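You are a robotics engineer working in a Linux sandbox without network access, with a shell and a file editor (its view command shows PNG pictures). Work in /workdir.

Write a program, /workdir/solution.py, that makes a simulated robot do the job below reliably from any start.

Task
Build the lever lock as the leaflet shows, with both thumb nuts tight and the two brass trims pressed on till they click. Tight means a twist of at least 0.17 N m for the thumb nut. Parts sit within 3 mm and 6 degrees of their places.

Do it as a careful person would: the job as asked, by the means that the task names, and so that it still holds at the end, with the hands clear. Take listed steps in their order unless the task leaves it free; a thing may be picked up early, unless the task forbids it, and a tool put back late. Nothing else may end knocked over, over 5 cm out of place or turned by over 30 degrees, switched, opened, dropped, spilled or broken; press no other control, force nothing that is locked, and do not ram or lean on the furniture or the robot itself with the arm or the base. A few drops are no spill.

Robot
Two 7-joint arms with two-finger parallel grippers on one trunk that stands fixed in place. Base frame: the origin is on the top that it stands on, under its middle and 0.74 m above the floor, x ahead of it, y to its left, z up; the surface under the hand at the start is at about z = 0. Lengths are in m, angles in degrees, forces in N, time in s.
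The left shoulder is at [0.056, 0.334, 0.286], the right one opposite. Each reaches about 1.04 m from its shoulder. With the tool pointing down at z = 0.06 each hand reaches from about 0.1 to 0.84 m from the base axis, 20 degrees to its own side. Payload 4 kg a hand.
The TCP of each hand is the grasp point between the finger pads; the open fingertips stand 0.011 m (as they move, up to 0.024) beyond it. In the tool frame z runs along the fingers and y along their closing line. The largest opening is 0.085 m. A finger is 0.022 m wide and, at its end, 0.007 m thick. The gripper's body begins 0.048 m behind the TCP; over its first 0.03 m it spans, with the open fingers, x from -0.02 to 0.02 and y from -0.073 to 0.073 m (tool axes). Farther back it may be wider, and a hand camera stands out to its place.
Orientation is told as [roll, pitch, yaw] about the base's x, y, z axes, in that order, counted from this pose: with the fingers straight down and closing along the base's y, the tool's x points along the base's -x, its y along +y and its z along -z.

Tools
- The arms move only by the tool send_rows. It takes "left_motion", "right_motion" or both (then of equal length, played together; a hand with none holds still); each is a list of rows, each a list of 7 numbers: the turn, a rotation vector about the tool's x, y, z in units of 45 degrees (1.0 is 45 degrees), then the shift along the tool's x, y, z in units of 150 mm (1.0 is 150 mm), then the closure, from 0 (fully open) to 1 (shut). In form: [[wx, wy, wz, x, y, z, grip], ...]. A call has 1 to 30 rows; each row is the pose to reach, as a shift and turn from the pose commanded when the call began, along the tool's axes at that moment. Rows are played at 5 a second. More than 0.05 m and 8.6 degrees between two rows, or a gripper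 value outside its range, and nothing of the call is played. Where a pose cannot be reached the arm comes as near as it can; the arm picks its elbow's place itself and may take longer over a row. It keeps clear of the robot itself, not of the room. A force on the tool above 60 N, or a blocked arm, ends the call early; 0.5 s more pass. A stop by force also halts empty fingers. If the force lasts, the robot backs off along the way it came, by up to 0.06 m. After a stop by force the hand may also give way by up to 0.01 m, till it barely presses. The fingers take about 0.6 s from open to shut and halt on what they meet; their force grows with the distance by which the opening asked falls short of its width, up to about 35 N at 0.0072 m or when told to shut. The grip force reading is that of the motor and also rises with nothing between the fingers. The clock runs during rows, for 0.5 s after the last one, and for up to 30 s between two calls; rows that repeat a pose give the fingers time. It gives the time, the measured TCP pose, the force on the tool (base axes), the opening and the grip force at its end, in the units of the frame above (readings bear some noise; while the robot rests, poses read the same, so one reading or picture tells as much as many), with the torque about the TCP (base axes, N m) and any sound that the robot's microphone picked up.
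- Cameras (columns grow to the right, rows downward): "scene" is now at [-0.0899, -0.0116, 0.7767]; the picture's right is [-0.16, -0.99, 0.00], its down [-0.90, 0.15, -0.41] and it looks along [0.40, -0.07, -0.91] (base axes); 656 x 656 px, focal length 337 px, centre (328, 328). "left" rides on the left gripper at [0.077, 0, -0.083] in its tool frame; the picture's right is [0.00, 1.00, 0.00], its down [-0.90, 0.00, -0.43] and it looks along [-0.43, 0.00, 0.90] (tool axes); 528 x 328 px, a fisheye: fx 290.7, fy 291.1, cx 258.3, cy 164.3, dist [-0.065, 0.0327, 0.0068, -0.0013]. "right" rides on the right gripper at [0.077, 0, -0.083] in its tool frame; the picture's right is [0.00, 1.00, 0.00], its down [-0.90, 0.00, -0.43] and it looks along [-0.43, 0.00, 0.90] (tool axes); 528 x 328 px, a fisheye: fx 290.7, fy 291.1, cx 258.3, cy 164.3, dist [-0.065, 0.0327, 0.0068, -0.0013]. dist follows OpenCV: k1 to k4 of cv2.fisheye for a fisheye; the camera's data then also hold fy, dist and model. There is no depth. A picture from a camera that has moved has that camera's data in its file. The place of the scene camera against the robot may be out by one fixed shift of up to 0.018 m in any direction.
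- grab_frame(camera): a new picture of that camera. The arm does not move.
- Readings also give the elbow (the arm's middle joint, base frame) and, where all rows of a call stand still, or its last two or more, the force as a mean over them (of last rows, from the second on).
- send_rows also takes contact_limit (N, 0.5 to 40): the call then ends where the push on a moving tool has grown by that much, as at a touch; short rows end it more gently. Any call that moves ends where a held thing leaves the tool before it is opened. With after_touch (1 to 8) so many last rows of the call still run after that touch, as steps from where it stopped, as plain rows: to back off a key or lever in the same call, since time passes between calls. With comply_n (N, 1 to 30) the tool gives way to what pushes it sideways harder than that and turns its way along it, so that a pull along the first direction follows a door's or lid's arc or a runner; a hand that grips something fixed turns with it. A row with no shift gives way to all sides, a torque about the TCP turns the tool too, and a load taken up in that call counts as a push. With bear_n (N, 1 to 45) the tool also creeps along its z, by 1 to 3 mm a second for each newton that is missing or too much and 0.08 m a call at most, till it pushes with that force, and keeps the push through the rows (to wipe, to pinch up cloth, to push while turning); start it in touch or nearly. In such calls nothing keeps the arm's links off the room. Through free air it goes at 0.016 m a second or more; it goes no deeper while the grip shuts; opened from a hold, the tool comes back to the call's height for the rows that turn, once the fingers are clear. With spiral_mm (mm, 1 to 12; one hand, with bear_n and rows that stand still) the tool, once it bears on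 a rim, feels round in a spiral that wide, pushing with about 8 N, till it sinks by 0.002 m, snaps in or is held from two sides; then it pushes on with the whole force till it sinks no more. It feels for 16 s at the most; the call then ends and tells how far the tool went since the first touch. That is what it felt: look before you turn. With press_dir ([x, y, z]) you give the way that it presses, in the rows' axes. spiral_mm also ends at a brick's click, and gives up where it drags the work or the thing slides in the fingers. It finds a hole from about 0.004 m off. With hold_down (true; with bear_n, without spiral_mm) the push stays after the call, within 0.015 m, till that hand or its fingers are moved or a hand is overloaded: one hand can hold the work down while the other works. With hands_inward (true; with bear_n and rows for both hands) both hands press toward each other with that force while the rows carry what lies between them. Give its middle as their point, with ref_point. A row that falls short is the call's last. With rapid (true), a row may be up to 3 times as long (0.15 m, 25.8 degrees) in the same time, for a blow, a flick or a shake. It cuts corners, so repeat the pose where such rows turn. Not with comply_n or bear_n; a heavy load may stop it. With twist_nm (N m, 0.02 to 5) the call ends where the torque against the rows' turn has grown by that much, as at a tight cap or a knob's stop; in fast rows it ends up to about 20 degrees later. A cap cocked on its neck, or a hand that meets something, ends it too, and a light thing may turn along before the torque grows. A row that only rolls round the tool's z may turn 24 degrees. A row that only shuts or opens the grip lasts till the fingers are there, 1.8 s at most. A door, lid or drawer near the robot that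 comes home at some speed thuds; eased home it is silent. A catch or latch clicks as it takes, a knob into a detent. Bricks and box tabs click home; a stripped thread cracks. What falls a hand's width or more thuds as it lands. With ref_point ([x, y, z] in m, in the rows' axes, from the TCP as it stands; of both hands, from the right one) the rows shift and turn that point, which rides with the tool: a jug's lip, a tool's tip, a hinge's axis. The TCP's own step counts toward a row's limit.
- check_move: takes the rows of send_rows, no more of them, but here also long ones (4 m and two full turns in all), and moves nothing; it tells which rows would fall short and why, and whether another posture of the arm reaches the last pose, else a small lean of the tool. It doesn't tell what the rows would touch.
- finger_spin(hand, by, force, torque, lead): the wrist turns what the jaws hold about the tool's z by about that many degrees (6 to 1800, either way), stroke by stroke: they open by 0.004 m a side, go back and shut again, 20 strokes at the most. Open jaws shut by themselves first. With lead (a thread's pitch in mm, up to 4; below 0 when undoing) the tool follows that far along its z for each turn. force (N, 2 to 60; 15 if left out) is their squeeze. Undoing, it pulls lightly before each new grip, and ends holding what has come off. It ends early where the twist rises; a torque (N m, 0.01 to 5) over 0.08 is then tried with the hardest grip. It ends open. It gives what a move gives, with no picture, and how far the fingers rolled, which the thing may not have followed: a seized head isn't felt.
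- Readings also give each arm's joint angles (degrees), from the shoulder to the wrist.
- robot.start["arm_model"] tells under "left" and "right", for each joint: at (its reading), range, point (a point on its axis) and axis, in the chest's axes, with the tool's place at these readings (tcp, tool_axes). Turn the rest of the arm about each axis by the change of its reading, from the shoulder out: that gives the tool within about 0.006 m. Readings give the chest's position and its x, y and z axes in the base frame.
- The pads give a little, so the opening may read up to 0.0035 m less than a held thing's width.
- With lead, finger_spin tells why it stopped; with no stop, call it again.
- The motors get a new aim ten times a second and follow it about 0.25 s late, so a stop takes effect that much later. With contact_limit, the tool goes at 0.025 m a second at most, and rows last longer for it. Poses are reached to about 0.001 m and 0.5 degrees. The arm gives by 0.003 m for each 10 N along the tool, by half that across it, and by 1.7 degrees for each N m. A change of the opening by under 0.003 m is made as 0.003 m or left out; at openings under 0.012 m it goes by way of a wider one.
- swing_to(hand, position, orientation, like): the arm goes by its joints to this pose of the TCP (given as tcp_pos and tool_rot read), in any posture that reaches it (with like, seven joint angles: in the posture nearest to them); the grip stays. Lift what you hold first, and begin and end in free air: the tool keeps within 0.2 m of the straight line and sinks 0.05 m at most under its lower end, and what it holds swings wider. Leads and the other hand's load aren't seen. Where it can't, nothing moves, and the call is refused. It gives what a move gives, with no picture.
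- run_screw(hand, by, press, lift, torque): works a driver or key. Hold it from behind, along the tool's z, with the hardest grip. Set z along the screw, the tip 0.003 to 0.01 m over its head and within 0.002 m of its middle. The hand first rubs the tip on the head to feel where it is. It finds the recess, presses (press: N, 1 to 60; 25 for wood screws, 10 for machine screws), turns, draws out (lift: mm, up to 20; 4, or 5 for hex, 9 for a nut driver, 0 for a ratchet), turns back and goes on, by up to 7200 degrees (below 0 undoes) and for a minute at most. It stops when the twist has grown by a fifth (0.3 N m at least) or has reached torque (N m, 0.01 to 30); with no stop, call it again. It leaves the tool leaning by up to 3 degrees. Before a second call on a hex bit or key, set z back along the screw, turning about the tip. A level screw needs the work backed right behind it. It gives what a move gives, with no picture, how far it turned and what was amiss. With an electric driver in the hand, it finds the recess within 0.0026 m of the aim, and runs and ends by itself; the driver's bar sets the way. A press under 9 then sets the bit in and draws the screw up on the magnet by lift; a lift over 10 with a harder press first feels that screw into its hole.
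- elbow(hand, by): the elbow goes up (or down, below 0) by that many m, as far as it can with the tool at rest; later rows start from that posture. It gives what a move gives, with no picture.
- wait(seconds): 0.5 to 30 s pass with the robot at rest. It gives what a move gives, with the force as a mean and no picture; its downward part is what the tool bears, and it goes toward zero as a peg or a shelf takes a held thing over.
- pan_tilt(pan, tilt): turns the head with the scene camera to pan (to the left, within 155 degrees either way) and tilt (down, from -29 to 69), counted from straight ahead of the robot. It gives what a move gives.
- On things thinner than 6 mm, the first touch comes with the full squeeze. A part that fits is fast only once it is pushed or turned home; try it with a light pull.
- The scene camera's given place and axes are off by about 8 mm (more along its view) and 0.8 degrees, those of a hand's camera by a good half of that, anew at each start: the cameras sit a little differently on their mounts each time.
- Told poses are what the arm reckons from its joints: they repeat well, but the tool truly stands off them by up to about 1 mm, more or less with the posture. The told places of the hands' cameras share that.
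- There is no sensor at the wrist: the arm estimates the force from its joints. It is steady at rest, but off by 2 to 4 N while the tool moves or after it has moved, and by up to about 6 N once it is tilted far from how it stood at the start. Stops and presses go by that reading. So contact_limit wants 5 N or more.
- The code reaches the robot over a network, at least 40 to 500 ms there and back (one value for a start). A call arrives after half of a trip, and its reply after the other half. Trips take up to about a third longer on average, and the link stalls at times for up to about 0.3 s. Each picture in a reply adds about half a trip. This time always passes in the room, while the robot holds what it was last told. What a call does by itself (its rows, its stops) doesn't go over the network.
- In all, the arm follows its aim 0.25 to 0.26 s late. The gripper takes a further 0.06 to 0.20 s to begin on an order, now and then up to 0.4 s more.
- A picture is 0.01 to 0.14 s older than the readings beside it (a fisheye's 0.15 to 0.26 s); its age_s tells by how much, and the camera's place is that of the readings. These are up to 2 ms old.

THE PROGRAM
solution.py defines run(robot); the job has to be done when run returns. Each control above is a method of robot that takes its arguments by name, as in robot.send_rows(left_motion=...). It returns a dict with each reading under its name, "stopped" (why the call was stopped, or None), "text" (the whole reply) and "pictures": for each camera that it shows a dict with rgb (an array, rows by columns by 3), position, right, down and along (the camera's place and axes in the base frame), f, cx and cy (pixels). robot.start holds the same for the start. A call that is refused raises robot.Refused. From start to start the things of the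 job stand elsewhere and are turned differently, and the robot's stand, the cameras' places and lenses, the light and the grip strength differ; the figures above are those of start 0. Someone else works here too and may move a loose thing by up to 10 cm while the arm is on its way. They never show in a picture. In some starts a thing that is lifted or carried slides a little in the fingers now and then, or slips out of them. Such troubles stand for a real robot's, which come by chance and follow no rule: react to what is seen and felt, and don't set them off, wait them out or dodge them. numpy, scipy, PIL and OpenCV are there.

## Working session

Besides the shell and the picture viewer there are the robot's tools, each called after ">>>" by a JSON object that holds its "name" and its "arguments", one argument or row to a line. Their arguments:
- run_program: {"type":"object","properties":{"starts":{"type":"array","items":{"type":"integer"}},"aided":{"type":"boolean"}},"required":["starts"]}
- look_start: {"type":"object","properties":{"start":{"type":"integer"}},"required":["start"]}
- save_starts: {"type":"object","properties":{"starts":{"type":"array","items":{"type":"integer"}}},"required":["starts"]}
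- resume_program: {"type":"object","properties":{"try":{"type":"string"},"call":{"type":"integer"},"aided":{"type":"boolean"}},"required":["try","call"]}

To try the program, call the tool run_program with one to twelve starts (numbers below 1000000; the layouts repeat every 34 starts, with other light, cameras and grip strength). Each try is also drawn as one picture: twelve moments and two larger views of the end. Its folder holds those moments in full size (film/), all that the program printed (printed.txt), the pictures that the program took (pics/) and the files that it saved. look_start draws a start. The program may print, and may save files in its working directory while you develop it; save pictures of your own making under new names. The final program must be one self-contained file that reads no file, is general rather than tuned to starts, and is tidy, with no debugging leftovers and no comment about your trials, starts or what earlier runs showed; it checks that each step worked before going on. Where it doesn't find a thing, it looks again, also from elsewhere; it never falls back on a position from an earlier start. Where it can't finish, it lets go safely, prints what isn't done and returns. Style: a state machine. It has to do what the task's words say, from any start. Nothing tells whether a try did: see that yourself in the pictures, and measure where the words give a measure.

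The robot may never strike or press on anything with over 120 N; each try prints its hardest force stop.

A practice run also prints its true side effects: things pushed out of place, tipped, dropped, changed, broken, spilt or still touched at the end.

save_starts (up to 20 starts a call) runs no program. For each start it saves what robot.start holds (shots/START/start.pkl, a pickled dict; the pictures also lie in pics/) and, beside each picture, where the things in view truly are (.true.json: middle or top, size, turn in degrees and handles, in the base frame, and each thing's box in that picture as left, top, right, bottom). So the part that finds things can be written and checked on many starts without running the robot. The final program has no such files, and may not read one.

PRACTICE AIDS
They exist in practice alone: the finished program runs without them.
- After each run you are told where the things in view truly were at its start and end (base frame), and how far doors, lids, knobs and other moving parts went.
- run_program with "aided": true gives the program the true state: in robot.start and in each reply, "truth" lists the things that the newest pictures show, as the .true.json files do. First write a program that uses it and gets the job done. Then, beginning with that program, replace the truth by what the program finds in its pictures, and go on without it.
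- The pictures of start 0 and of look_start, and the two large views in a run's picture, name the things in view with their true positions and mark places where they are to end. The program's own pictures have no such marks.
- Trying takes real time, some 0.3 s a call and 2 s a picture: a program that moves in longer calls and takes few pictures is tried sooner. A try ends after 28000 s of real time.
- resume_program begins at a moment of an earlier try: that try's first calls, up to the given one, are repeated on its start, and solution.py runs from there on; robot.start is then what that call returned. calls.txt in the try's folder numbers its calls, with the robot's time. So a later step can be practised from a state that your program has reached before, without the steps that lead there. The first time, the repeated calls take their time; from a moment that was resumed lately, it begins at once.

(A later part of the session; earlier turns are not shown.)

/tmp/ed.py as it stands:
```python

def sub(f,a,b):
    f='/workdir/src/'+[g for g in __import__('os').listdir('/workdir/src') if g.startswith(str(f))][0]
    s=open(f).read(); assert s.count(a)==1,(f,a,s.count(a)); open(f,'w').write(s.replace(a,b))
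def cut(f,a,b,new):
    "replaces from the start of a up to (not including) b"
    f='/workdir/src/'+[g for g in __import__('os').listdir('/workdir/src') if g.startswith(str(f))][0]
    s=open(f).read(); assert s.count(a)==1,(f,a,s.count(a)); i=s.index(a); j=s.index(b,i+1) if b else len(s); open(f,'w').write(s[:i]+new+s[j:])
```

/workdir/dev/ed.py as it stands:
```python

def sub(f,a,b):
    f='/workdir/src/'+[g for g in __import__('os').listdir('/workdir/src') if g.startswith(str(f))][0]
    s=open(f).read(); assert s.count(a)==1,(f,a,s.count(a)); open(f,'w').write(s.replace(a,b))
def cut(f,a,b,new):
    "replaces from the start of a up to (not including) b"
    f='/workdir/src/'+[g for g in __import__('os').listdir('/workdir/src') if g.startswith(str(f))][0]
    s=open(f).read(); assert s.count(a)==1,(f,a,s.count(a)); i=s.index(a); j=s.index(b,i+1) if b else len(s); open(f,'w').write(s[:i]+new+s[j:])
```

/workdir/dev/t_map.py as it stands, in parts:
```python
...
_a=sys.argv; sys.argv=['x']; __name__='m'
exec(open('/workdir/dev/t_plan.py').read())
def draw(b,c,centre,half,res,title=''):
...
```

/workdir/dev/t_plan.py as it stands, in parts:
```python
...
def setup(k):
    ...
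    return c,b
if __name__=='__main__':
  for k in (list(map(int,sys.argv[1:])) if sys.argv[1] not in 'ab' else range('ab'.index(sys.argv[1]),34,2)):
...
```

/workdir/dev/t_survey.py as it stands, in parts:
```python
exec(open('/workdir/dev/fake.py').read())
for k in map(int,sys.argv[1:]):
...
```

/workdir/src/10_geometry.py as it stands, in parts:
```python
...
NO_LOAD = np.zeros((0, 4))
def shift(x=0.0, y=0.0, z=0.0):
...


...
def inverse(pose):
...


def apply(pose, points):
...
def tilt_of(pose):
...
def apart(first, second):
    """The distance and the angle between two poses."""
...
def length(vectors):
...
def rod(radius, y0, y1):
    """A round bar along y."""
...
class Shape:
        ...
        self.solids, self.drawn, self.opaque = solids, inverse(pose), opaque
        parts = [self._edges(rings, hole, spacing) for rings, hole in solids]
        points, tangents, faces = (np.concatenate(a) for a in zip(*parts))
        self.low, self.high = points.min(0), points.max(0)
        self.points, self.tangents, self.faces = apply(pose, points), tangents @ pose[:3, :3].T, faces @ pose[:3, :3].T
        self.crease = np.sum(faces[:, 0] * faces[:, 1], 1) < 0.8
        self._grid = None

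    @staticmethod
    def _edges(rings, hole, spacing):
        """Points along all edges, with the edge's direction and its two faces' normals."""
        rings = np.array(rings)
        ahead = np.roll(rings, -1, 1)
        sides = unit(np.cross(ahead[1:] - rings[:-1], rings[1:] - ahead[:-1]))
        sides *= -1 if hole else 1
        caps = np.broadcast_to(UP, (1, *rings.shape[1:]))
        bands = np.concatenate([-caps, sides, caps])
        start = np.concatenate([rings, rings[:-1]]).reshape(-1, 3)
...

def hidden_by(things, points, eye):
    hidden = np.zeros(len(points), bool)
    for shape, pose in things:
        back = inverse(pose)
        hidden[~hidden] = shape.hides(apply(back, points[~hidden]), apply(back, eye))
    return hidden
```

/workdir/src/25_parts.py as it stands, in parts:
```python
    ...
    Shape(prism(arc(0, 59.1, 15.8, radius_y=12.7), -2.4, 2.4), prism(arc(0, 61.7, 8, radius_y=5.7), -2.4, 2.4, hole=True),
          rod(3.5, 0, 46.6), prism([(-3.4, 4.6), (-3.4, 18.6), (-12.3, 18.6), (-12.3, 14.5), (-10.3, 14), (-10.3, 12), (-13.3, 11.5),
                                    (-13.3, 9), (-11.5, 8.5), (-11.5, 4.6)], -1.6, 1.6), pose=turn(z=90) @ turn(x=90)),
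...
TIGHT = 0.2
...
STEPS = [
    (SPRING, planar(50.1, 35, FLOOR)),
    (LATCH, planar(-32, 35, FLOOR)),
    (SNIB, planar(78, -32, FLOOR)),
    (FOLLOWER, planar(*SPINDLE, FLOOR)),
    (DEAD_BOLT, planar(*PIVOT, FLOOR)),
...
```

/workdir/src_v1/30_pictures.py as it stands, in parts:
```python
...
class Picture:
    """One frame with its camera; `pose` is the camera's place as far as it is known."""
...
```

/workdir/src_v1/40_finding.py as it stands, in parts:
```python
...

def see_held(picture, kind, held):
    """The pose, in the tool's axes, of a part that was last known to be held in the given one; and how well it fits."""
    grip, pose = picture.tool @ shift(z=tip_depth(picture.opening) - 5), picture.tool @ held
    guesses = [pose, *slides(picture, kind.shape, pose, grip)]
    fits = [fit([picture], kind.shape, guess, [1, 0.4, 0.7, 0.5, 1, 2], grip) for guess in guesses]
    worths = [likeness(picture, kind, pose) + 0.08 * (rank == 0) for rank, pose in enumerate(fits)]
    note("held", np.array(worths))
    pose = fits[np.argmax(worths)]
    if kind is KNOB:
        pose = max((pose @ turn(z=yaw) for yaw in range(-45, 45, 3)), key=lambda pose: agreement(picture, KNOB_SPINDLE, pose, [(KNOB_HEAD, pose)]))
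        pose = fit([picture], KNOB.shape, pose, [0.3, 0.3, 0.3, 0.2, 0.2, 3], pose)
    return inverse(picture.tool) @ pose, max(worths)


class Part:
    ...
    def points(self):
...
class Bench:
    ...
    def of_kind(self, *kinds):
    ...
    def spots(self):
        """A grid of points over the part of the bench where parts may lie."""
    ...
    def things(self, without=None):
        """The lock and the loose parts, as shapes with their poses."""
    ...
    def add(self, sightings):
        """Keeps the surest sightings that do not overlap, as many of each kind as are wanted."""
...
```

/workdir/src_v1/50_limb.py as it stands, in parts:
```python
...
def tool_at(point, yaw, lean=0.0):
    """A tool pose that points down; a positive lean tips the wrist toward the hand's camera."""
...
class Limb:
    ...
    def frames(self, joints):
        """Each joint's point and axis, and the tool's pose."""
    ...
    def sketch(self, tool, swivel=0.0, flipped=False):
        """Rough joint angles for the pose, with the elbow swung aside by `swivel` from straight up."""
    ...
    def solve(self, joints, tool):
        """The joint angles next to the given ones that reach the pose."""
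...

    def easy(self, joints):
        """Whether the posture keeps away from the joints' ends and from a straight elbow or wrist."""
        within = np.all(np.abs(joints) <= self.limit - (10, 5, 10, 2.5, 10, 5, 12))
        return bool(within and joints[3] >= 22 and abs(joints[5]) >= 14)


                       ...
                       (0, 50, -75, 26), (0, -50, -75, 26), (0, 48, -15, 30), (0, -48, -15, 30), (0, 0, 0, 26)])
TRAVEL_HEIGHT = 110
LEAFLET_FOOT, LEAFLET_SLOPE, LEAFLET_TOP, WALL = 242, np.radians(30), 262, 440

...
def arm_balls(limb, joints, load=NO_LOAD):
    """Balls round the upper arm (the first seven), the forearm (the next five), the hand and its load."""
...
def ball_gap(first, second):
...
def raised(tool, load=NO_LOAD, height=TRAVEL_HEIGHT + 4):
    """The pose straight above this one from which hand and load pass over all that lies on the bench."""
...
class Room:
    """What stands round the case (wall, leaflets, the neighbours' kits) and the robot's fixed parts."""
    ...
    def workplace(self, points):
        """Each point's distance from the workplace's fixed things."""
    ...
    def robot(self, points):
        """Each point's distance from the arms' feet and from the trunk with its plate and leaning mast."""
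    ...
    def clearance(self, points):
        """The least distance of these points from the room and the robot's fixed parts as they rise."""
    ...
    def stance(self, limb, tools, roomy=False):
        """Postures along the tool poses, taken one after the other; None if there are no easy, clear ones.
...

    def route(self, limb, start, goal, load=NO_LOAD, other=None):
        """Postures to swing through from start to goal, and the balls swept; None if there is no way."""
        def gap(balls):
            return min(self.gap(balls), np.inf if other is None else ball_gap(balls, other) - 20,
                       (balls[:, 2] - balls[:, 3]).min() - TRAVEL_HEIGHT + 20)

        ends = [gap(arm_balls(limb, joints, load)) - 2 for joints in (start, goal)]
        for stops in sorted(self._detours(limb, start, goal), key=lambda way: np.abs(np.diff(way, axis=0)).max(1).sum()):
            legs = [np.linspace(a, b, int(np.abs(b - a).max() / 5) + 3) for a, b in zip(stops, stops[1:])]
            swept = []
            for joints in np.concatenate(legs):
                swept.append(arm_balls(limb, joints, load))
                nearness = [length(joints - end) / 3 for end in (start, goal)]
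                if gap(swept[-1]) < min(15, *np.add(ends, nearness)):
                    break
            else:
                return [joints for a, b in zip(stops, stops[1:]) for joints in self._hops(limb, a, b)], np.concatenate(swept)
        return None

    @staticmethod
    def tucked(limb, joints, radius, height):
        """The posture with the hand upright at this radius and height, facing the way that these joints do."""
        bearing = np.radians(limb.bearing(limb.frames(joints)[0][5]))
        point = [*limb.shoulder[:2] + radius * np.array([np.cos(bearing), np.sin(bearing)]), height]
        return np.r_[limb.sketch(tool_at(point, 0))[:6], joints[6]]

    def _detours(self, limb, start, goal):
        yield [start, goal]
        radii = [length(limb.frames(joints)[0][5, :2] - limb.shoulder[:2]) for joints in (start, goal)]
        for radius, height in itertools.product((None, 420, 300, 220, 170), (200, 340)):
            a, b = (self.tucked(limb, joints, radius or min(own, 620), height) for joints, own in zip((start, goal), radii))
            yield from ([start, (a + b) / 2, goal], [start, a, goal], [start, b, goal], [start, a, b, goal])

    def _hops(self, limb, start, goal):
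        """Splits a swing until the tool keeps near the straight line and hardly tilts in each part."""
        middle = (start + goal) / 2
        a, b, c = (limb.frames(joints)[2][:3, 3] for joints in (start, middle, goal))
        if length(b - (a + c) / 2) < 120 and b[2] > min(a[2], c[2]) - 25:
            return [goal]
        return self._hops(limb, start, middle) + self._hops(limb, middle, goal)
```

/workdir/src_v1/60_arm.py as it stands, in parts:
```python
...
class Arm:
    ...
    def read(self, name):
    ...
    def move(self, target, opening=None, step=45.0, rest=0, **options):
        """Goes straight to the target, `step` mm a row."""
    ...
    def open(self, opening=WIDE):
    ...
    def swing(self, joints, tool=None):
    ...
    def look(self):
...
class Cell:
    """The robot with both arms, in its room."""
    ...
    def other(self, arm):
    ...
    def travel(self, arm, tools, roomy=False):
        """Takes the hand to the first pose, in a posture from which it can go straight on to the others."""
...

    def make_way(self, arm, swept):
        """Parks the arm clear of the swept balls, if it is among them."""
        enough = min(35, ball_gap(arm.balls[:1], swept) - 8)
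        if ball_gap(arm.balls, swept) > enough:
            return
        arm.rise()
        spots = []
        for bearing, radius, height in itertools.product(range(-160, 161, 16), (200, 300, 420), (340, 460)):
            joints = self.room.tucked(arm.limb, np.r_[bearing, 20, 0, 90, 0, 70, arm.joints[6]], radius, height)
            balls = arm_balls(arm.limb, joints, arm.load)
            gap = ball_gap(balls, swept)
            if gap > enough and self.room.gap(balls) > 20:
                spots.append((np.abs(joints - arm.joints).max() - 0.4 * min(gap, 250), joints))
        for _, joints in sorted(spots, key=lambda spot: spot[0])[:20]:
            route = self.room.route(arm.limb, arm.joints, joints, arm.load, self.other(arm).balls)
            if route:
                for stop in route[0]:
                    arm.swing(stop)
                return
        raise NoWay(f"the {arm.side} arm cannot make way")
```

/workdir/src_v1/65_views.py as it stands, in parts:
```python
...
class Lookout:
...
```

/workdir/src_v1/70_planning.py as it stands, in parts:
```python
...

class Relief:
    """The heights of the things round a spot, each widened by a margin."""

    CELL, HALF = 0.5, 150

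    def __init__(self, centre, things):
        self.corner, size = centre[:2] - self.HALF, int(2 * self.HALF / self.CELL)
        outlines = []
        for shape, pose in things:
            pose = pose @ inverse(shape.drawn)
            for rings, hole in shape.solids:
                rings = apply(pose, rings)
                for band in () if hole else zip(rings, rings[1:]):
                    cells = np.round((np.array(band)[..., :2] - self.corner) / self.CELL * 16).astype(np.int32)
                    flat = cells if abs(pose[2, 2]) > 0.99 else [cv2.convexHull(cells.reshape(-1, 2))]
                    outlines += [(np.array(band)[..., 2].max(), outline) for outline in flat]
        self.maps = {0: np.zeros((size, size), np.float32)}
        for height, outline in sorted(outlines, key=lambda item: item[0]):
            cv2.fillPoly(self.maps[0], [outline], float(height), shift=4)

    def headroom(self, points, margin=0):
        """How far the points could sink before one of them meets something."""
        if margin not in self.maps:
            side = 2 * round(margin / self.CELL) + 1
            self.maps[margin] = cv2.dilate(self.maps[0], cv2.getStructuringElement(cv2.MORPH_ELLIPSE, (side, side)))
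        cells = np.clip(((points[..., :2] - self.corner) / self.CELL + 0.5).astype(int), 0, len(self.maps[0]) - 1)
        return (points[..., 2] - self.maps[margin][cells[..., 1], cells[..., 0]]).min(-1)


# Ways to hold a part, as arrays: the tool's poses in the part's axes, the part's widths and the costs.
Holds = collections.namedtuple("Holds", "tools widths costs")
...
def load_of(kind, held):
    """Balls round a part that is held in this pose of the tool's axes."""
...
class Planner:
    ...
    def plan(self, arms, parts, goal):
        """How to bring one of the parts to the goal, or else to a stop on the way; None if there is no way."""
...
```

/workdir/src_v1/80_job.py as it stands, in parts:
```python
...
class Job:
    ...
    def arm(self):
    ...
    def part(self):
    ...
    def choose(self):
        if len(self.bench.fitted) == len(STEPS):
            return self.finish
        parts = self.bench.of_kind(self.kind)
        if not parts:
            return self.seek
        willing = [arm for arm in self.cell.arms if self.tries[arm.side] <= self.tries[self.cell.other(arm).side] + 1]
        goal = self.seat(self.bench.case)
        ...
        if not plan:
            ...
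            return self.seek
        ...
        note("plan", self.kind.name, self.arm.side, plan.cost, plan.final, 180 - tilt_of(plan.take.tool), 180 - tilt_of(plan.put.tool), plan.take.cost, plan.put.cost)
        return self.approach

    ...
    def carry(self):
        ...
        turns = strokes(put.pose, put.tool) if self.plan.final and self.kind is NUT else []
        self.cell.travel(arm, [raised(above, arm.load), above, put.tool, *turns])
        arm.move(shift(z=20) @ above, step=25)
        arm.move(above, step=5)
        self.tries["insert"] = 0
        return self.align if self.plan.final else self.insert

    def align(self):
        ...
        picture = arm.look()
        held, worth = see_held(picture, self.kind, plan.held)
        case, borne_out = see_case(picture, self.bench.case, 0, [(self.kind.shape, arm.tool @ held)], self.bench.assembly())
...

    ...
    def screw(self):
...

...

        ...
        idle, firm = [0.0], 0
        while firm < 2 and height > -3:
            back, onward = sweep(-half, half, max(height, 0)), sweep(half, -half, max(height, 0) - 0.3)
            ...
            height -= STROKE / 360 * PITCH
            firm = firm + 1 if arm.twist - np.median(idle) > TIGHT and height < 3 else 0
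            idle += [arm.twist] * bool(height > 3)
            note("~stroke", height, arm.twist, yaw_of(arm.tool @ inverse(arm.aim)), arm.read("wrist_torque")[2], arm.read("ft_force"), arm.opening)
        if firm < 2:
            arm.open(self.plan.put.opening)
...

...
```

View /workdir/v/m.png

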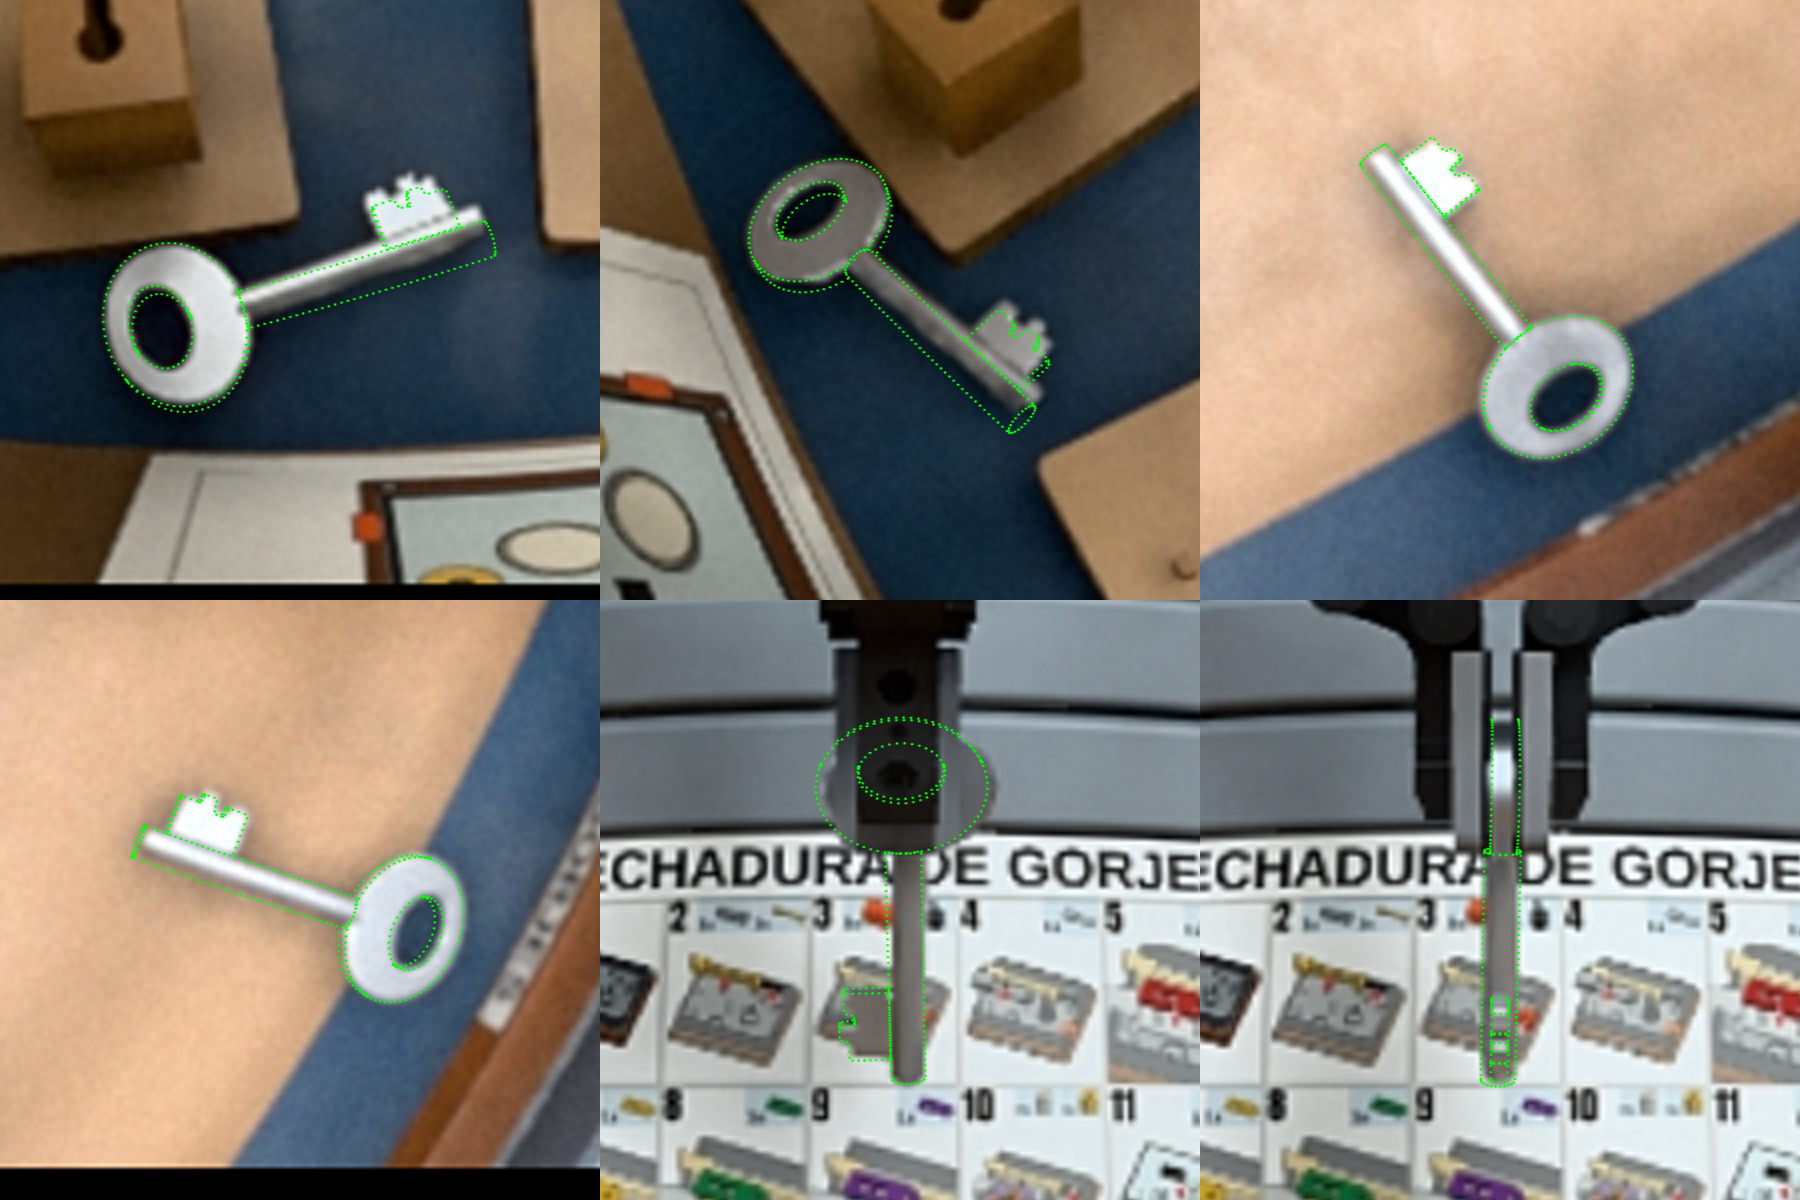

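```bash
cd /workdir && python - <<'E'
exec(open('/workdir/dev/ed.py').read())
sub(25,'rod(3.5, 0','rod(3.4, 0')
cut(70,'class Relief:','# Ways to hold a part','')
sub(10,'''def hidden_by(things''','''class Relief:
    """The heights of the things within `half` of a spot, each widened by a margin."""

    CELLS = 600

    def __init__(self, centre, things, half=150):
        self.corner, self.cell = centre[:2] - half, 2 * half / self.CELLS
        outlines = []
        for shape, pose in things:
            pose = pose @ inverse(shape.drawn)
            for rings, hole in shape.solids:
                rings = apply(pose, rings)
                for band in () if hole else zip(rings, rings[1:]):
                    cells = np.round((np.array(band)[..., :2] - self.corner) / self.cell * 16).astype(np.int32)
                    flat = cells if abs(pose[2, 2]) > 0.99 else [cv2.convexHull(cells.reshape(-1, 2))]
                    outlines += [(np.array(band)[..., 2].max(), outline) for outline in flat]
        self.maps = {0: np.zeros((self.CELLS, self.CELLS), np.float32)}
        for height, outline in sorted(outlines, key=lambda item: item[0]):
            cv2.fillPoly(self.maps[0], [outline], float(height), shift=4)

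    def headroom(self, points, margin=0):
        """How far the points could sink before one of them meets something."""
        if margin not in self.maps:
            side = 2 * round(margin / self.cell) + 1
            self.maps[margin] = cv2.dilate(self.maps[0], cv2.getStructuringElement(cv2.MORPH_ELLIPSE, (side, side)))
        cells = np.clip(((points[..., :2] - self.corner) / self.cell + 0.5).astype(int), 0, self.CELLS - 1)
        return (points[..., 2] - self.maps[margin][cells[..., 1], cells[..., 0]]).min(-1)


def hidden_by(things''')
sub(50,'TRAVEL_HEIGHT = 110\n','TRAVEL_HEIGHT, CARRY_HEIGHT = 110, 30\n')
sub(50,'''        for stops in sorted(self._detours(limb, start, goal), key=lambda way: np.abs(np.diff(way, axis=0)).max(1).sum()):
''','''        for stops in self._detours(limb, start, goal, (200, 340)):
''')
sub(50,'''    @staticmethod
    def tucked(''','''    def skim(self, limb, start, goal, load, points, relief):
        """Postures a short way apart that take these points of hand and load just over the relief, from above the
        start to above the goal, and the balls swept; None if there is no such way."""
        def gap(joints):
            return min(self.gap(arm_balls(limb, joints, load)[:-len(load) - 5]),
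                       8 + self.clearance(apply(limb.frames(joints)[2], points[::9])))

        ends = [gap(joints) - 2 for joints in (start, goal)]
        steepest = max(180 - tilt_of(limb.frames(joints)[2]) for joints in (start, goal)) + 12
        for way in self._detours(limb, start, goal, (90,)):
            legs = [np.linspace(a, b, 4 * int(self._stride(limb, a, b) / 45 + 1) + 1)[1:] for a, b in zip(way, way[1:])]
            path = np.concatenate([[start], *legs])
            tools = np.array([limb.frames(joints)[2] for joints in path])
            if max(180 - tilt_of(tool) for tool in tools) > steepest:
                continue
            swept = points @ tools[:, :3, :3].transpose(0, 2, 1) + tools[:, None, :3, 3]
            heights = tools[:, 2, 3] + np.maximum(CARRY_HEIGHT - swept[..., 2].min(1), 10 - relief.headroom(swept, 12))
            stops = [limb.solve(path[k], shift(z=heights[max(k - 4, 0):k + 5].max() - tools[k, 2, 3]) @ tools[k])
                     for k in range(0, len(path), 4)]
            if all(limb.within(joints) and gap(joints) >= min(15, *np.add(ends, length(joints - [stops[0], stops[-1]]) / 3))
                   for joints in stops):
                return stops, np.concatenate([arm_balls(limb, joints, load) for joints in stops])
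        return None

    @staticmethod
    def _stride(limb, start, goal):
        """About how many mm the hand and its load travel in a swing."""
        tools = [limb.frames(joints)[2] for joints in np.linspace(start, goal, 5)]
        return sum(apart(a, b) @ (1, 1.3) for a, b in zip(tools, tools[1:]))

    @staticmethod
    def tucked(''')
cut(50,'    def _detours(','    def _hops(','''    def _detours(self, limb, start, goal, heights):
        """Sequences of postures from start to goal, the shortest first."""
        ways = [[start, goal]]
        radii = [length(limb.frames(joints)[0][5, :2] - limb.shoulder[:2]) for joints in (start, goal)]
        for radius, height in itertools.product((None, 420, 300, 220, 170), heights):
            a, b = (self.tucked(limb, joints, radius or min(own, 620), height) for joints, own in zip((start, goal), radii))
            ways += [start, (a + b) / 2, goal], [start, a, goal], [start, b, goal], [start, a, b, goal]
        return sorted(ways, key=lambda way: np.abs(np.diff(way, axis=0)).max(1).sum())

''')
sub(50,'''    def easy(self, joints):''','''    def within(self, joints):
        return bool(np.all(np.abs(joints) <= self.limit - 1) and joints[3] >= 10)

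    def easy(self, joints):''')
sub(60,'''    def make_way(self''','''    def bring(self, arm, tools, points, things):
        """Like `travel`, for a hand whose load, with these points, is to stay low over the things on the bench."""
        path = self.room.stance(arm.limb, tools)
        ends = np.array([arm.aim[:3, 3], tools[0][:3, 3]])
        relief = Relief(ends.mean(0), things, length(ends[1] - ends[0]) / 2 + 350)
        route = path and self.room.skim(arm.limb, arm.joints, path[0], arm.load, points, relief)
        if not route:
            note("high carry")
            return self.travel(arm, [raised(tools[0], arm.load), *tools])
        stops, swept = route
        self.make_way(self.other(arm), np.concatenate([swept, *(arm_balls(arm.limb, joints) for joints in path)]))
        arm.move(shift(z=max(0, arm.limb.frames(stops[0])[2][2, 3] - arm.aim[2, 3])) @ arm.aim, step=8)
        for joints in stops[1:]:
            arm.swing(joints)

    def make_way(self''')
sub(80,'''        self.cell.travel(arm, [raised(above, arm.load), above, put.tool, *turns])
        arm.move(shift(z=20) @ above, step=25)
        arm.move(above, step=5)
''','''        self.cell.bring(arm, [above, put.tool, *turns], apply(inverse(put.tool), points), self.bench.things(self.part))
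        arm.move(above, step=6)
''')
sub(80,'''        while firm < 2 and height > -3:''','''        while firm < 3 and height > -3:''')
sub(80,'''            firm = firm + 1 if arm.twist - np.median(idle) > TIGHT and height < 3 else 0''','''            firm += arm.twist - np.median(idle) > TIGHT and height < 3''')
sub(80,'''        if firm < 2:''','''        if firm < 3:''')
sub(40,'''def see_held(picture, kind, held):
    """The pose, in the tool's axes, of a part that was last known to be held in the given one; and how well it fits."""''',
'''def see_held(picture, kind, held, trust):
    """The pose, in the tool's axes, of a part that was last known to be held in the given one; and how well it fits.

    A pose to which it may have slid must fit better by `trust`."""''')
sub(40,'0.08 * (rank == 0)','trust * (rank == 0)')
sub(80,'see_held(picture, self.kind, plan.held)','see_held(picture, self.kind, plan.held, 0.05 if self.tries["insert"] else 0.25)')
E
cat > dev/t_moves.py <<'E'
# blind offline run of all motions (fake robot, true poses)
exec(open('/workdir/dev/fake.py').read())
src=open('/workdir/dev/t_plan.py').read(); exec(src[src.index('KINDS='):src.index("if __name__")])
Arm.picture=lambda s,f: Picture(f,s.side,s.tool,s.opening)
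class F(Fake):
    def grab_frame(s,camera): return s.r
_c=Cell.call
def call(self,name,**k):
    r=dict(getattr(self.robot,name)(**k)); r.setdefault('text',''); r['stopped']=None; self.reading=r; return r
Cell.call=call
LOG=[]
def note(*a): LOG.append(' '.join(map(str,a)))
def blind(k,rng,looks=True):
    _,b=setup(k); rob=F(k); cell=Cell(rob); cell.room=b.room; job=Job.__new__(Job); job.cell=cell; job.bench=b; job.planner=Planner(b)
    job.lookout=Lookout(cell); job.tries=collections.Counter(); job.lost=None; out=[]; t0=time.time(); hops=[]
    for K,G in STEPS:
        parts=b.of_kind(K)
        try:
          for _ in range(3 if parts else 0):
            LOG.clear(); st='look'
            if looks:
                sp=b.spots(); c=sp[rng.integers(len(sp))]
                try: job.lookout.look(sp[length(sp-c)<130],rng.choice([130,190,240]),sight=400)
                except NoWay as e: out.append(f'look {apply(inverse(b.case),c).round()} {e}')
            job.choose(); pl=job.plan; arm=job.arm; st='approach'
            hover,op=job.hover(pl.take.tool,45,pl.take.opening)
            cell.travel(arm,[raised(hover),hover,pl.take.tool]); arm.move(pl.take.tool,step=25)
            arm.load=load_of(K,pl.held); arm.move(shift(z=20)@arm.aim); st='carry'; n=len(rob.log)
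            job.carry(); hops.append(len(rob.log)-n)
            if 'high carry' in LOG: out.append(f'{K.name}: high')
            arm.move(pl.put.tool,step=25); arm.load=NO_LOAD; arm.move(shift(z=45)@arm.aim)
            pl.part.pose=pl.put.pose
            if pl.final: break
        except (Trouble,Stuck) as e:
            out.append(f'{K.name}: {st} {e}')
            for a in cell.arms: a.load=NO_LOAD
        if parts: b.loose.remove(job.part if job.part in b.loose else parts[0])
        b.fitted.append((K,G))
    print(k,'%.0fs'%(time.time()-t0),'hops',np.mean(hops).round(1),max(hops),'|',' | '.join(out),flush=True)
if __name__=='__main__':
  for k in (list(map(int,sys.argv[1:])) if sys.argv[1] not in 'ab' else range('ab'.index(sys.argv[1]),34,2)):
    blind(k,np.random.default_rng(k))
E
export OMP_NUM_THREADS=1; (timeout 550 python dev/t_moves.py 0 2 4 > /tmp/a.txt 2>&1 &) ; timeout 550 python dev/t_moves.py 5 6 9 ; sleep 5; cat /tmp/a.txt
```

```text
5 49s hops 8.2 17 | snib: high | round trim: approach the right hand finds no way there
6 16s hops 7.4 16 | 
9 34s hops 7.7 20 | 
0 36s hops 7.8 14 | knob: approach the right hand finds no way there
2 50s hops 7.9 17 | 
4 15s hops 7.4 14 | 
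```

```bash
cd /workdir && export OMP_NUM_THREADS=1; (timeout 570 python dev/t_moves.py a > /tmp/a.txt 2>&1 &) ; timeout 570 python dev/t_moves.py b > /tmp/b.txt 2>&1; sleep 3; cat /tmp/a.txt /tmp/b.txt | sort -n | cut -c1-300
```

```text
0 37s hops 7.8 14 | knob: approach the right hand finds no way there
1 21s hops 9.1 16 | spring: approach the right hand finds no way there
2 50s hops 7.9 17 | 
3 23s hops 7.5 13 | 
4 15s hops 7.4 14 | 
5 48s hops 8.2 17 | snib: high | round trim: approach the right hand finds no way there
6 16s hops 7.4 16 | 
7 26s hops 8.0 13 | 
8 34s hops 8.7 21 | 
9 34s hops 7.7 20 | 
10 23s hops 7.3 17 | oval trim: approach the right hand finds no way there
11 26s hops 8.0 15 | 
12 32s hops 7.9 14 | follower: approach the left hand finds no way there
13 50s hops 6.9 14 | latch bolt: high | latch bolt: approach the right hand finds no way there | snib: high | snib: approach the right hand finds no way there | sleeve: approach the right hand finds no way there | round trim: approach the right hand finds no way there
14 43s hops 9.0 21 | latch bolt: high
15 41s hops 7.4 14 | dead bolt: high | clear plate: approach the left hand finds no way there
16 45s hops 8.4 15 | 
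17 29s hops 7.4 17 | blue lever: high
18 39s hops 8.9 18 | sleeve: approach the left hand finds no way there
19 52s hops 7.8 15 | 
20 26s hops 6.9 13 | spring: approach the left hand finds no way there
21 24s hops 8.2 15 | blue lever: high
22 34s hops 9.0 18 | 
23 79s hops 7.5 12 | green lever: approach the left hand finds no way there | purple lever: approach the left hand finds no way there
24 19s hops 7.4 11 | 
25 16s hops 6.8 14 | dead bolt: high
26 26s hops 7.2 12 | round trim: high
27 43s hops 7.1 16 | dead bolt: high
28 15s hops 7.4 13 | 
29 31s hops 7.9 16 | 
30 41s hops 9.0 21 | 
32 64s hops 7.2 14 | thumb nut: approach the right hand finds no way there
```

```bash
cd /workdir && cat > /tmp/k.py <<'E'
import sys; sys.argv=['x']; __name__='x'
exec(open('/workdir/dev/t_moves.py').read())
FAILS=[]
_r=Room.route
def route(self,limb,start,goal,load=NO_LOAD,other=None):
    r=_r(self,limb,start,goal,load,other)
    if r is None and other is None:
        FAILS.append((K_,start,goal))
        print('FAIL',start.round(),goal.round(),limb.frames(start)[2][:3,3].round(),limb.frames(goal)[2][:3,3].round())
        for q in np.linspace(start,goal,9):
            b=arm_balls(limb,q); c,rr=b[:,:3],b[:,3]
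            print('    wp %.0f rob %.0f self %.0f z %.0f'%((self.workplace(c)-rr).min(),(self.robot(c[3:])-rr[3:]).min(),ball_gap(b[:5],b[12:]),(c[:,2]-rr).min()),end='')
        print()
    return r
Room.route=route
for K_ in (1,13,20,10): blind(K_,np.random.default_rng(K_))
E
OMP_NUM_THREADS=1 python /tmp/k.py
```

```text
FAIL [-37.  26. -84.  86.  26.  91. 134.] [   7.   46.  -16.   79. -160.  -85.   11.] [ 408. -213.  367.] [ 482. -266.  140.]
    wp 243 rob 89 self 178 z 228    wp 233 rob 87 self 249 z 228    wp 158 rob 86 self 270 z 228    wp 32 rob 85 self 289 z 228    wp -70 rob 84 self 300 z 228    wp -111 rob 83 self 300 z 228    wp -97 rob 83 self 289 z 200    wp -66 rob 82 self 272 z 127    wp 61 rob 82 self 209 z 114
1 21s hops 9.1 16 | spring: approach the right hand finds no way there
FAIL [-163.  -30.   64.  129.   16.   76.  126.] [ 76.  51. -53.  80.  42.  70.  46.] [   0. -193.  240.] [-64. 194. 140.]
    wp 178 rob 35 self 35 z 214    wp 178 rob 87 self 84 z 228    wp 178 rob 100 self 126 z 228    wp 178 rob 103 self 166 z 228    wp 178 rob 99 self 203 z 228    wp 63 rob 92 self 219 z 228    wp 9 rob 86 self 234 z 181    wp 159 rob 83 self 250 z 137    wp 178 rob 12 self 264 z 114
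FAIL [  84.   29.    0.  107.  -28.   35. -107.] [ 70.  40. -39.  91.  28.  59. -72.] [ 29. 164. 140.] [ 33. 160. 140.]
    wp 178 rob 19 self 227 z 114    wp 178 rob 16 self 229 z 108    wp 178 rob 14 self 231 z 103    wp 178 rob 14 self 234 z 100    wp 178 rob 15 self 236 z 99    wp 178 rob 17 self 238 z 100    wp 178 rob 20 self 241 z 102    wp 178 rob 23 self 243 z 107    wp 178 rob 28 self 246 z 114
FAIL [123.  -5.   0. 138. -12.  34.  37.] [ 59.  45. -61. 100.  41.  67. -29.] [-113. -129.  190.] [ 20.  83. 140.]
    wp 178 rob 51 self 111 z 164    wp 178 rob 32 self 129 z 152    wp 178 rob 11 self 148 z 142    wp 178 rob -13 self 162 z 133    wp 178 rob -45 self 176 z 125    wp 178 rob -64 self 190 z 119    wp 178 rob -54 self 200 z 114    wp 178 rob -32 self 209 z 113    wp 178 rob 9 self 218 z 114
FAIL [ 83.  30.  -2. 102.  15.  49. -95.] [ 115.    3.    0.  130.   10.   59. -151.] [154. 112. 140.] [  23. -142.  190.]
    wp 178 rob 20 self 229 z 114    wp 178 rob -6 self 219 z 124    wp 178 rob -26 self 209 z 133    wp 178 rob -52 self 199 z 141    wp 178 rob -62 self 185 z 148    wp 178 rob -57 self 158 z 154    wp 178 rob -26 self 131 z 158    wp 178 rob 4 self 101 z 162    wp 178 rob 33 self 72 z 164
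FAIL [ 60.  21. -31. 110.  28.  41. -47.] [ 86.  61. -46.  50.  44.  80. 104.] [141. 113. 190.] [-51. 320. 140.]
    wp 178 rob 32 self 214 z 164    wp 178 rob 25 self 229 z 166    wp 178 rob 14 self 244 z 166    wp 178 rob 7 self 258 z 164    wp 178 rob -36 self 271 z 160    wp 178 rob -46 self 283 z 153    wp 178 rob -22 self 294 z 144    wp 178 rob -16 self 305 z 131    wp 178 rob 8 self 313 z 114
13 51s hops 6.9 14 | latch bolt: high | latch bolt: approach the right hand finds no way there | snib: high | snib: approach the right hand finds no way there | sleeve: approach the right hand finds no way there | round trim: approach the right hand finds no way there
FAIL [  40.   32.   65.   88.  -29.   79. -152.] [ 14.  29.   0. 101.  -0.  50.  84.] [516. 330. 271.] [489. 218. 140.]
    wp -6 rob 85 self 214 z 228    wp -13 rob 85 self 224 z 219    wp -1 rob 85 self 238 z 195    wp 8 rob 85 self 236 z 175    wp -12 rob 86 self 235 z 156    wp -18 rob 86 self 233 z 141    wp -6 rob 86 self 231 z 129    wp 25 rob 86 self 230 z 120    wp 40 rob 86 self 228 z 114
20 24s hops 6.9 13 | spring: approach the left hand finds no way there
FAIL [ 81. -12.   0. 131.   2.  71.   9.] [ 66.  36. -44. 102.  30.  55. -73.] [  90. -196.  240.] [ 26. 105. 140.]
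    wp 199 rob 39 self 44 z 214    wp 206 rob 52 self 72 z 211    wp 207 rob 20 self 102 z 204    wp 202 rob -10 self 134 z 194    wp 192 rob -28 self 167 z 180    wp 177 rob -28 self 191 z 163    wp 157 rob -25 self 202 z 146    wp 135 rob -14 self 213 z 129    wp 111 rob 4 self 224 z 114
10 23s hops 7.3 17 | oval trim: approach the right hand finds no way there
```

```bash
cd /workdir && python - <<'E'
exec(open('/workdir/dev/ed.py').read())
cut(50,'    def route(self','    def skim(','''    def route(self, limb, start, goal, load=NO_LOAD, other=None):
        """Postures to swing through from start to goal, and the balls swept; None if there is no way."""
        def gap(joints):
            balls = arm_balls(limb, joints, load)
            return min(self.gap(balls), np.inf if other is None else ball_gap(balls, other) - 20,
                       (balls[:, 2] - balls[:, 3]).min() - TRAVEL_HEIGHT + 20)

        def leg(a, b):
            return np.linspace(a, b, int(np.abs(b - a).max() / 5) + 3)

        def clear(a, b, least=10):
            return all(gap(joints) >= min(least, *(ends + length(joints - [start, goal]) / 4)) for joints in leg(a, b)[::-1])

        ends = np.array([gap(start), gap(goal)]) - 2
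        plain = (way for way in self._detours(limb, start, goal, (200, 340)) if all(clear(*ab, 15) for ab in zip(way, way[1:])))
        way = next(plain, None) or self._explore(limb, start, goal, clear)
        if way is None:
            return None
        return ([joints for ab in zip(way, way[1:]) for joints in self._hops(limb, *ab)],
                np.concatenate([arm_balls(limb, joints, load) for ab in zip(way, way[1:]) for joints in leg(*ab)]))

    @staticmethod
    def _explore(limb, start, goal, clear):
        """A way of clear legs, found by growing a tree of postures from each end; None if the trees do not meet."""
        random, trees = np.random.default_rng(), ([[start]], [[goal]])
        for count in range(1500):
            point = limb.shoulder + random.uniform((-450, -450, -130), (450, 450, 250))
            aim = limb.sketch(tool_at(point, *random.uniform((0, -30), (360, 30))), random.uniform(-50, 50), count % 5 == 0)
            branch = min(trees[count % 2], key=lambda branch: length(branch[-1] - aim))
            step = branch[-1] + (aim - branch[-1]) * min(1, random.uniform(15, 90) / length(aim - branch[-1]))
            if limb.within(step) and clear(branch[-1], step):
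                trees[count % 2].append([*branch, step])
                rest = min(trees[1 - count % 2], key=lambda branch: length(branch[-1] - step))
                if clear(rest[-1], step):
                    left, way = [*branch, step, *rest[::-1]][::-1 if count % 2 else 1], [start]
                    while len(left) > 1:
                        left = left[next((k for k in range(len(left) - 1, 1, -1) if clear(left[0], left[k])), 1):]
                        way.append(left[0])
                    return way
        return None

''')
sub(60,'''            route = self.room.route(arm.limb, arm.joints, joints, arm.load, self.other(arm).balls)''','''            route = self.room.route(arm.limb, arm.joints, joints, arm.load, self.other(arm).balls)''')
E
export OMP_NUM_THREADS=1; (timeout 570 python dev/t_moves.py 0 1 5 10 12 15 31 33 > /tmp/a.txt 2>&1 &) ; timeout 570 python dev/t_moves.py 13 18 20 23 32 > /tmp/b.txt 2>&1; sleep 30; cat /tmp/a.txt /tmp/b.txt | sort -n | cut -c1-300
```

```text
0 39s hops 7.5 14 | knob: high
1 26s hops 8.9 18 | spring: high
5 48s hops 8.0 17 | snib: high
10 61s hops 8.2 17 | green lever: approach the left hand finds no way there | purple lever: approach the left hand finds no way there | sleeve: approach the left hand finds no way there | clear plate: approach the left hand finds no way there
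12 37s hops 7.6 14 | follower: high
13 56s hops 7.0 14 | latch bolt: high | snib: high | sleeve: high | round trim: approach the left arm cannot make way
15 45s hops 7.5 14 | dead bolt: high
18 38s hops 9.0 18 | 
20 54s hops 6.9 12 | purple lever: approach the left hand finds no way there | sleeve: approach the left hand finds no way there | sleeve: approach the left hand finds no way there | key barrel: approach the left hand finds no way there
23 107s hops 7.5 12 | green lever: approach the left hand finds no way there | purple lever: approach the left hand finds no way there
31 55s hops 9.1 23 | 
32 73s hops 7.8 22 | 
33 43s hops 7.0 18 | latch bolt: high | sleeve: approach the left hand finds no way there
```

```bash
cd /workdir && cat > /tmp/k.py <<'E'
import sys; sys.argv=['x']; __name__='x'
exec(open('/workdir/dev/t_moves.py').read())
FAILS=[]
def prof(self,limb,start,goal,load=NO_LOAD):
        print('FAIL',start.round(),goal.round(),limb.frames(start)[2][:3,3].round(),limb.frames(goal)[2][:3,3].round())
        for q in np.linspace(start,goal,7):
            b=arm_balls(limb,q,load); c,rr=b[:,:3],b[:,3]; w=self.workplace(c)-rr; r=self.robot(c[3:])-rr[3:]
            print('  | wp %.0f(%d) rob %.0f(%d) self %.0f z %.0f'%(w.min(),w.argmin(),r.min(),r.argmin()+3,ball_gap(b[:5],b[12:]),(c[:,2]-rr).min()),end='')
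        print()
_r=Room.route
def route(self,limb,start,goal,load=NO_LOAD,other=None):
    r=_r(self,limb,start,goal,load,other)
    if r is None and other is None: prof(self,limb,start,goal)
    return r
Room.route=route
_s=Room.skim
def skim(self,limb,start,goal,load,*a):
    r=_s(self,limb,start,goal,load,*a)
    if r is None: print('skim',end=' '); prof(self,limb,start,goal,load)
    return r
Room.skim=skim
for K_ in (10,20,33,13,15,12): blind(K_,np.random.default_rng(K_))
E
OMP_NUM_THREADS=1 python /tmp/k.py
```

```text
10 30s hops 7.5 17 | 
FAIL [144.  -1.  -0.  80.   0. 102. -48.] [ 34.  21.   0. 116.  -0.  43. -26.] [-184.  156.  460.] [364. 125. 140.]
  | wp 44(6) rob 47(17) self 182 z 228  | wp 48(0) rob -30(16) self 207 z 228  | wp 46(0) rob -45(23) self 223 z 228  | wp 45(0) rob -10(10) self 218 z 228  | wp 43(0) rob 91(10) self 212 z 215  | wp 42(0) rob 94(3) self 205 z 163  | wp 40(0) rob 91(3) self 196 z 114
FAIL [144.  -1.  -0.  80.   0. 102.  38.] [ 13.  49.  -0.  46.  10.  75. -44.] [-184.  156.  460.] [743. 232. 240.]
  | wp 44(6) rob 76(21) self 189 z 228  | wp 48(0) rob -47(15) self 214 z 228  | wp 46(0) rob -51(10) self 241 z 228  | wp 44(0) rob 51(8) self 270 z 228  | wp 42(0) rob 85(3) self 296 z 228  | wp 40(0) rob 83(3) self 310 z 228  | wp 40(0) rob 82(3) self 323 z 214
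FAIL [144.  -1.  -0.  80.   0. 102.  38.] [ 12.  30.   0.  81.  16.  65. -78.] [-184.  156.  460.] [591. 293. 240.]
  | wp 44(6) rob 76(21) self 189 z 228  | wp 48(0) rob -38(23) self 203 z 228  | wp 46(0) rob -61(10) self 223 z 228  | wp 44(0) rob 52(9) self 247 z 228  | wp 42(0) rob 93(3) self 254 z 228  | wp 40(0) rob 89(3) self 259 z 228  | wp 29(23) rob 86(3) self 263 z 214
FAIL [144.  -1.  -0.  80.   0. 102.  38.] [ 10.  42.  -0.  59.  15.  75. -74.] [-184.  156.  460.] [681. 293. 240.]
  | wp 44(6) rob 76(21) self 189 z 228  | wp 48(0) rob -42(15) self 207 z 228  | wp 46(0) rob -65(10) self 230 z 228  | wp 44(0) rob 58(9) self 257 z 228  | wp 42(0) rob 87(3) self 280 z 228  | wp 40(0) rob 84(3) self 291 z 228  | wp 29(23) rob 82(3) self 301 z 214
FAIL [144.  -1.  -0.  80.   0. 102.  38.] [ 11.  59.   0.  25.  15.  99. -99.] [-184.  156.  460.] [720. 283. 240.]
  | wp 44(6) rob 76(21) self 189 z 228  | wp 48(0) rob -53(15) self 205 z 228  | wp 46(0) rob -63(9) self 227 z 228  | wp 44(0) rob 56(8) self 255 z 228  | wp 42(0) rob 83(3) self 279 z 228  | wp 40(0) rob 82(3) self 291 z 228  | wp 40(0) rob 85(3) self 309 z 214
FAIL [144.  -1.  -0.  80.   0. 102.  38.] [ 7. 30. -0. 80.  2. 55. -8.] [-184.  156.  460.] [643. 270. 240.]
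  | wp 44(6) rob 76(21) self 189 z 228  | wp 48(0) rob -35(23) self 214 z 228  | wp 46(0) rob -59(10) self 240 z 228  | wp 43(0) rob 65(9) self 255 z 228  | wp 42(0) rob 92(3) self 261 z 228  | wp 40(0) rob 89(3) self 267 z 228  | wp 26(23) rob 86(3) self 274 z 214
FAIL [144.  -1.  -0.  80.   0. 102.  38.] [  4.  46.  -0.  51.   9.  71. -36.] [-184.  156.  460.] [743. 322. 240.]
  | wp 44(6) rob 76(21) self 189 z 228  | wp 48(0) rob -51(15) self 214 z 228  | wp 45(0) rob -51(10) self 242 z 228  | wp 43(0) rob 73(8) self 271 z 228  | wp 41(0) rob 86(3) self 292 z 228  | wp 40(0) rob 83(3) self 305 z 228  | wp 39(0) rob 82(3) self 318 z 214
20 80s hops 7.2 12 | purple lever: approach the left hand finds no way there
skim FAIL [ 78.  36.  -0. 112.  -5.  41. -17.] [ 54.  35.  -0. 106.  14.  35. 114.] [112.  29.  52.] [369.  29.  85.]
  | wp 153(25) rob 10(23) self 208 z 16  | wp 136(31) rob 16(23) self 211 z 15  | wp 128(31) rob 48(23) self 215 z 16  | wp 132(31) rob 84(3) self 219 z 20  | wp 145(31) rob 84(3) self 222 z 26  | wp 149(22) rob 84(3) self 226 z 36  | wp 157(22) rob 84(3) self 229 z 49
FAIL [144.  16.   0.  59.   0. 105. -82.] [10. 64. -0. 30. -0. 81.  5.] [-281.   85.  460.] [767. 197. 140.]
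  | wp 50(0) rob 50(17) self 210 z 228  | wp 49(0) rob -49(10) self 242 z 228  | wp 47(0) rob -64(8) self 276 z 228  | wp 45(0) rob 28(22) self 304 z 228  | wp 43(0) rob 82(3) self 319 z 228  | wp 42(0) rob 84(3) self 329 z 182  | wp 41(0) rob 88(3) self 338 z 114
33 42s hops 7.1 19 | latch bolt: high | sleeve: approach the left hand finds no way there
skim FAIL [-19.  30.   5. 139.  29.  27.  21.] [152.  33.   0. 135.  18.  31.  11.] [216. 478.  48.] [-97. 194.  38.]
  | wp 102(23) rob 86(3) self 114 z 16  | wp 117(25) rob 86(3) self 117 z 14  | wp 107(23) rob 85(3) self 119 z 12  | wp 160(23) rob 85(16) self 122 z 11  | wp 238(43) rob -21(11) self 125 z 9  | wp 301(0) rob 9(23) self 128 z 7  | wp 302(0) rob 85(3) self 130 z 6
skim FAIL [  80.   44.   -4.   99.  -21.   21. -130.] [ 84.  41.  -0. 111. -46.  22. -86.] [ 78. 244.  47.] [ 29. 164.  37.]
  | wp 178(0) rob 8(19) self 254 z 16  | wp 178(0) rob 18(23) self 249 z 13  | wp 178(0) rob 23(23) self 245 z 11  | wp 178(0) rob 29(23) self 240 z 9  | wp 178(0) rob 27(8) self 235 z 8  | wp 178(0) rob 23(8) self 231 z 7  | wp 178(0) rob 20(8) self 226 z 6
skim FAIL [ 63.  52. -54. 105.  50.  56. -35.] [ 69.  30.   0. 110.   3.  44.  19.] [20. 83. 52.] [205.  31.  98.]
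  | wp 178(0) rob 5(23) self 217 z 16  | wp 178(0) rob -13(23) self 215 z 12  | wp 178(0) rob -12(23) self 214 z 13  | wp 178(0) rob -8(23) self 213 z 20  | wp 178(0) rob -5(23) self 212 z 30  | wp 178(0) rob 22(23) self 212 z 44  | wp 178(0) rob 54(23) self 212 z 62
13 60s hops 7.0 14 | latch bolt: high | snib: high | sleeve: high | round trim: approach the left arm cannot make way
skim FAIL [ 78.  54.   0.  71.  -0.  56. -77.] [  66.   45.  -17.   87. -165.  -51.    2.] [188. 255.  47.] [185. 182.  80.]
  | wp 136(49) rob 38(19) self 294 z 16  | wp 178(0) rob -35(19) self 303 z 25  | wp 159(23) rob -4(20) self 309 z 78  | wp 159(31) rob 46(13) self 309 z 105  | wp 133(49) rob 73(12) self 300 z 83  | wp 128(49) rob 82(3) self 283 z 45  | wp 178(0) rob 82(3) self 262 z 49
15 49s hops 7.5 14 | dead bolt: high
skim FAIL [  67.   44.  -36.  106. -142.  -42.   18.] [42. 43. -0. 91.  0. 46. 24.] [  51. -108.   50.] [437. -15.  68.]
  | wp 43(0) rob 1(23) self 223 z 16  | wp 43(0) rob 48(31) self 241 z 28  | wp 42(0) rob 61(19) self 255 z 57  | wp 42(0) rob 82(3) self 263 z 74  | wp 42(0) rob 82(3) self 264 z 64  | wp 41(0) rob 82(3) self 260 z 36  | wp 41(0) rob 82(3) self 255 z 34
12 37s hops 7.6 14 | follower: high
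```

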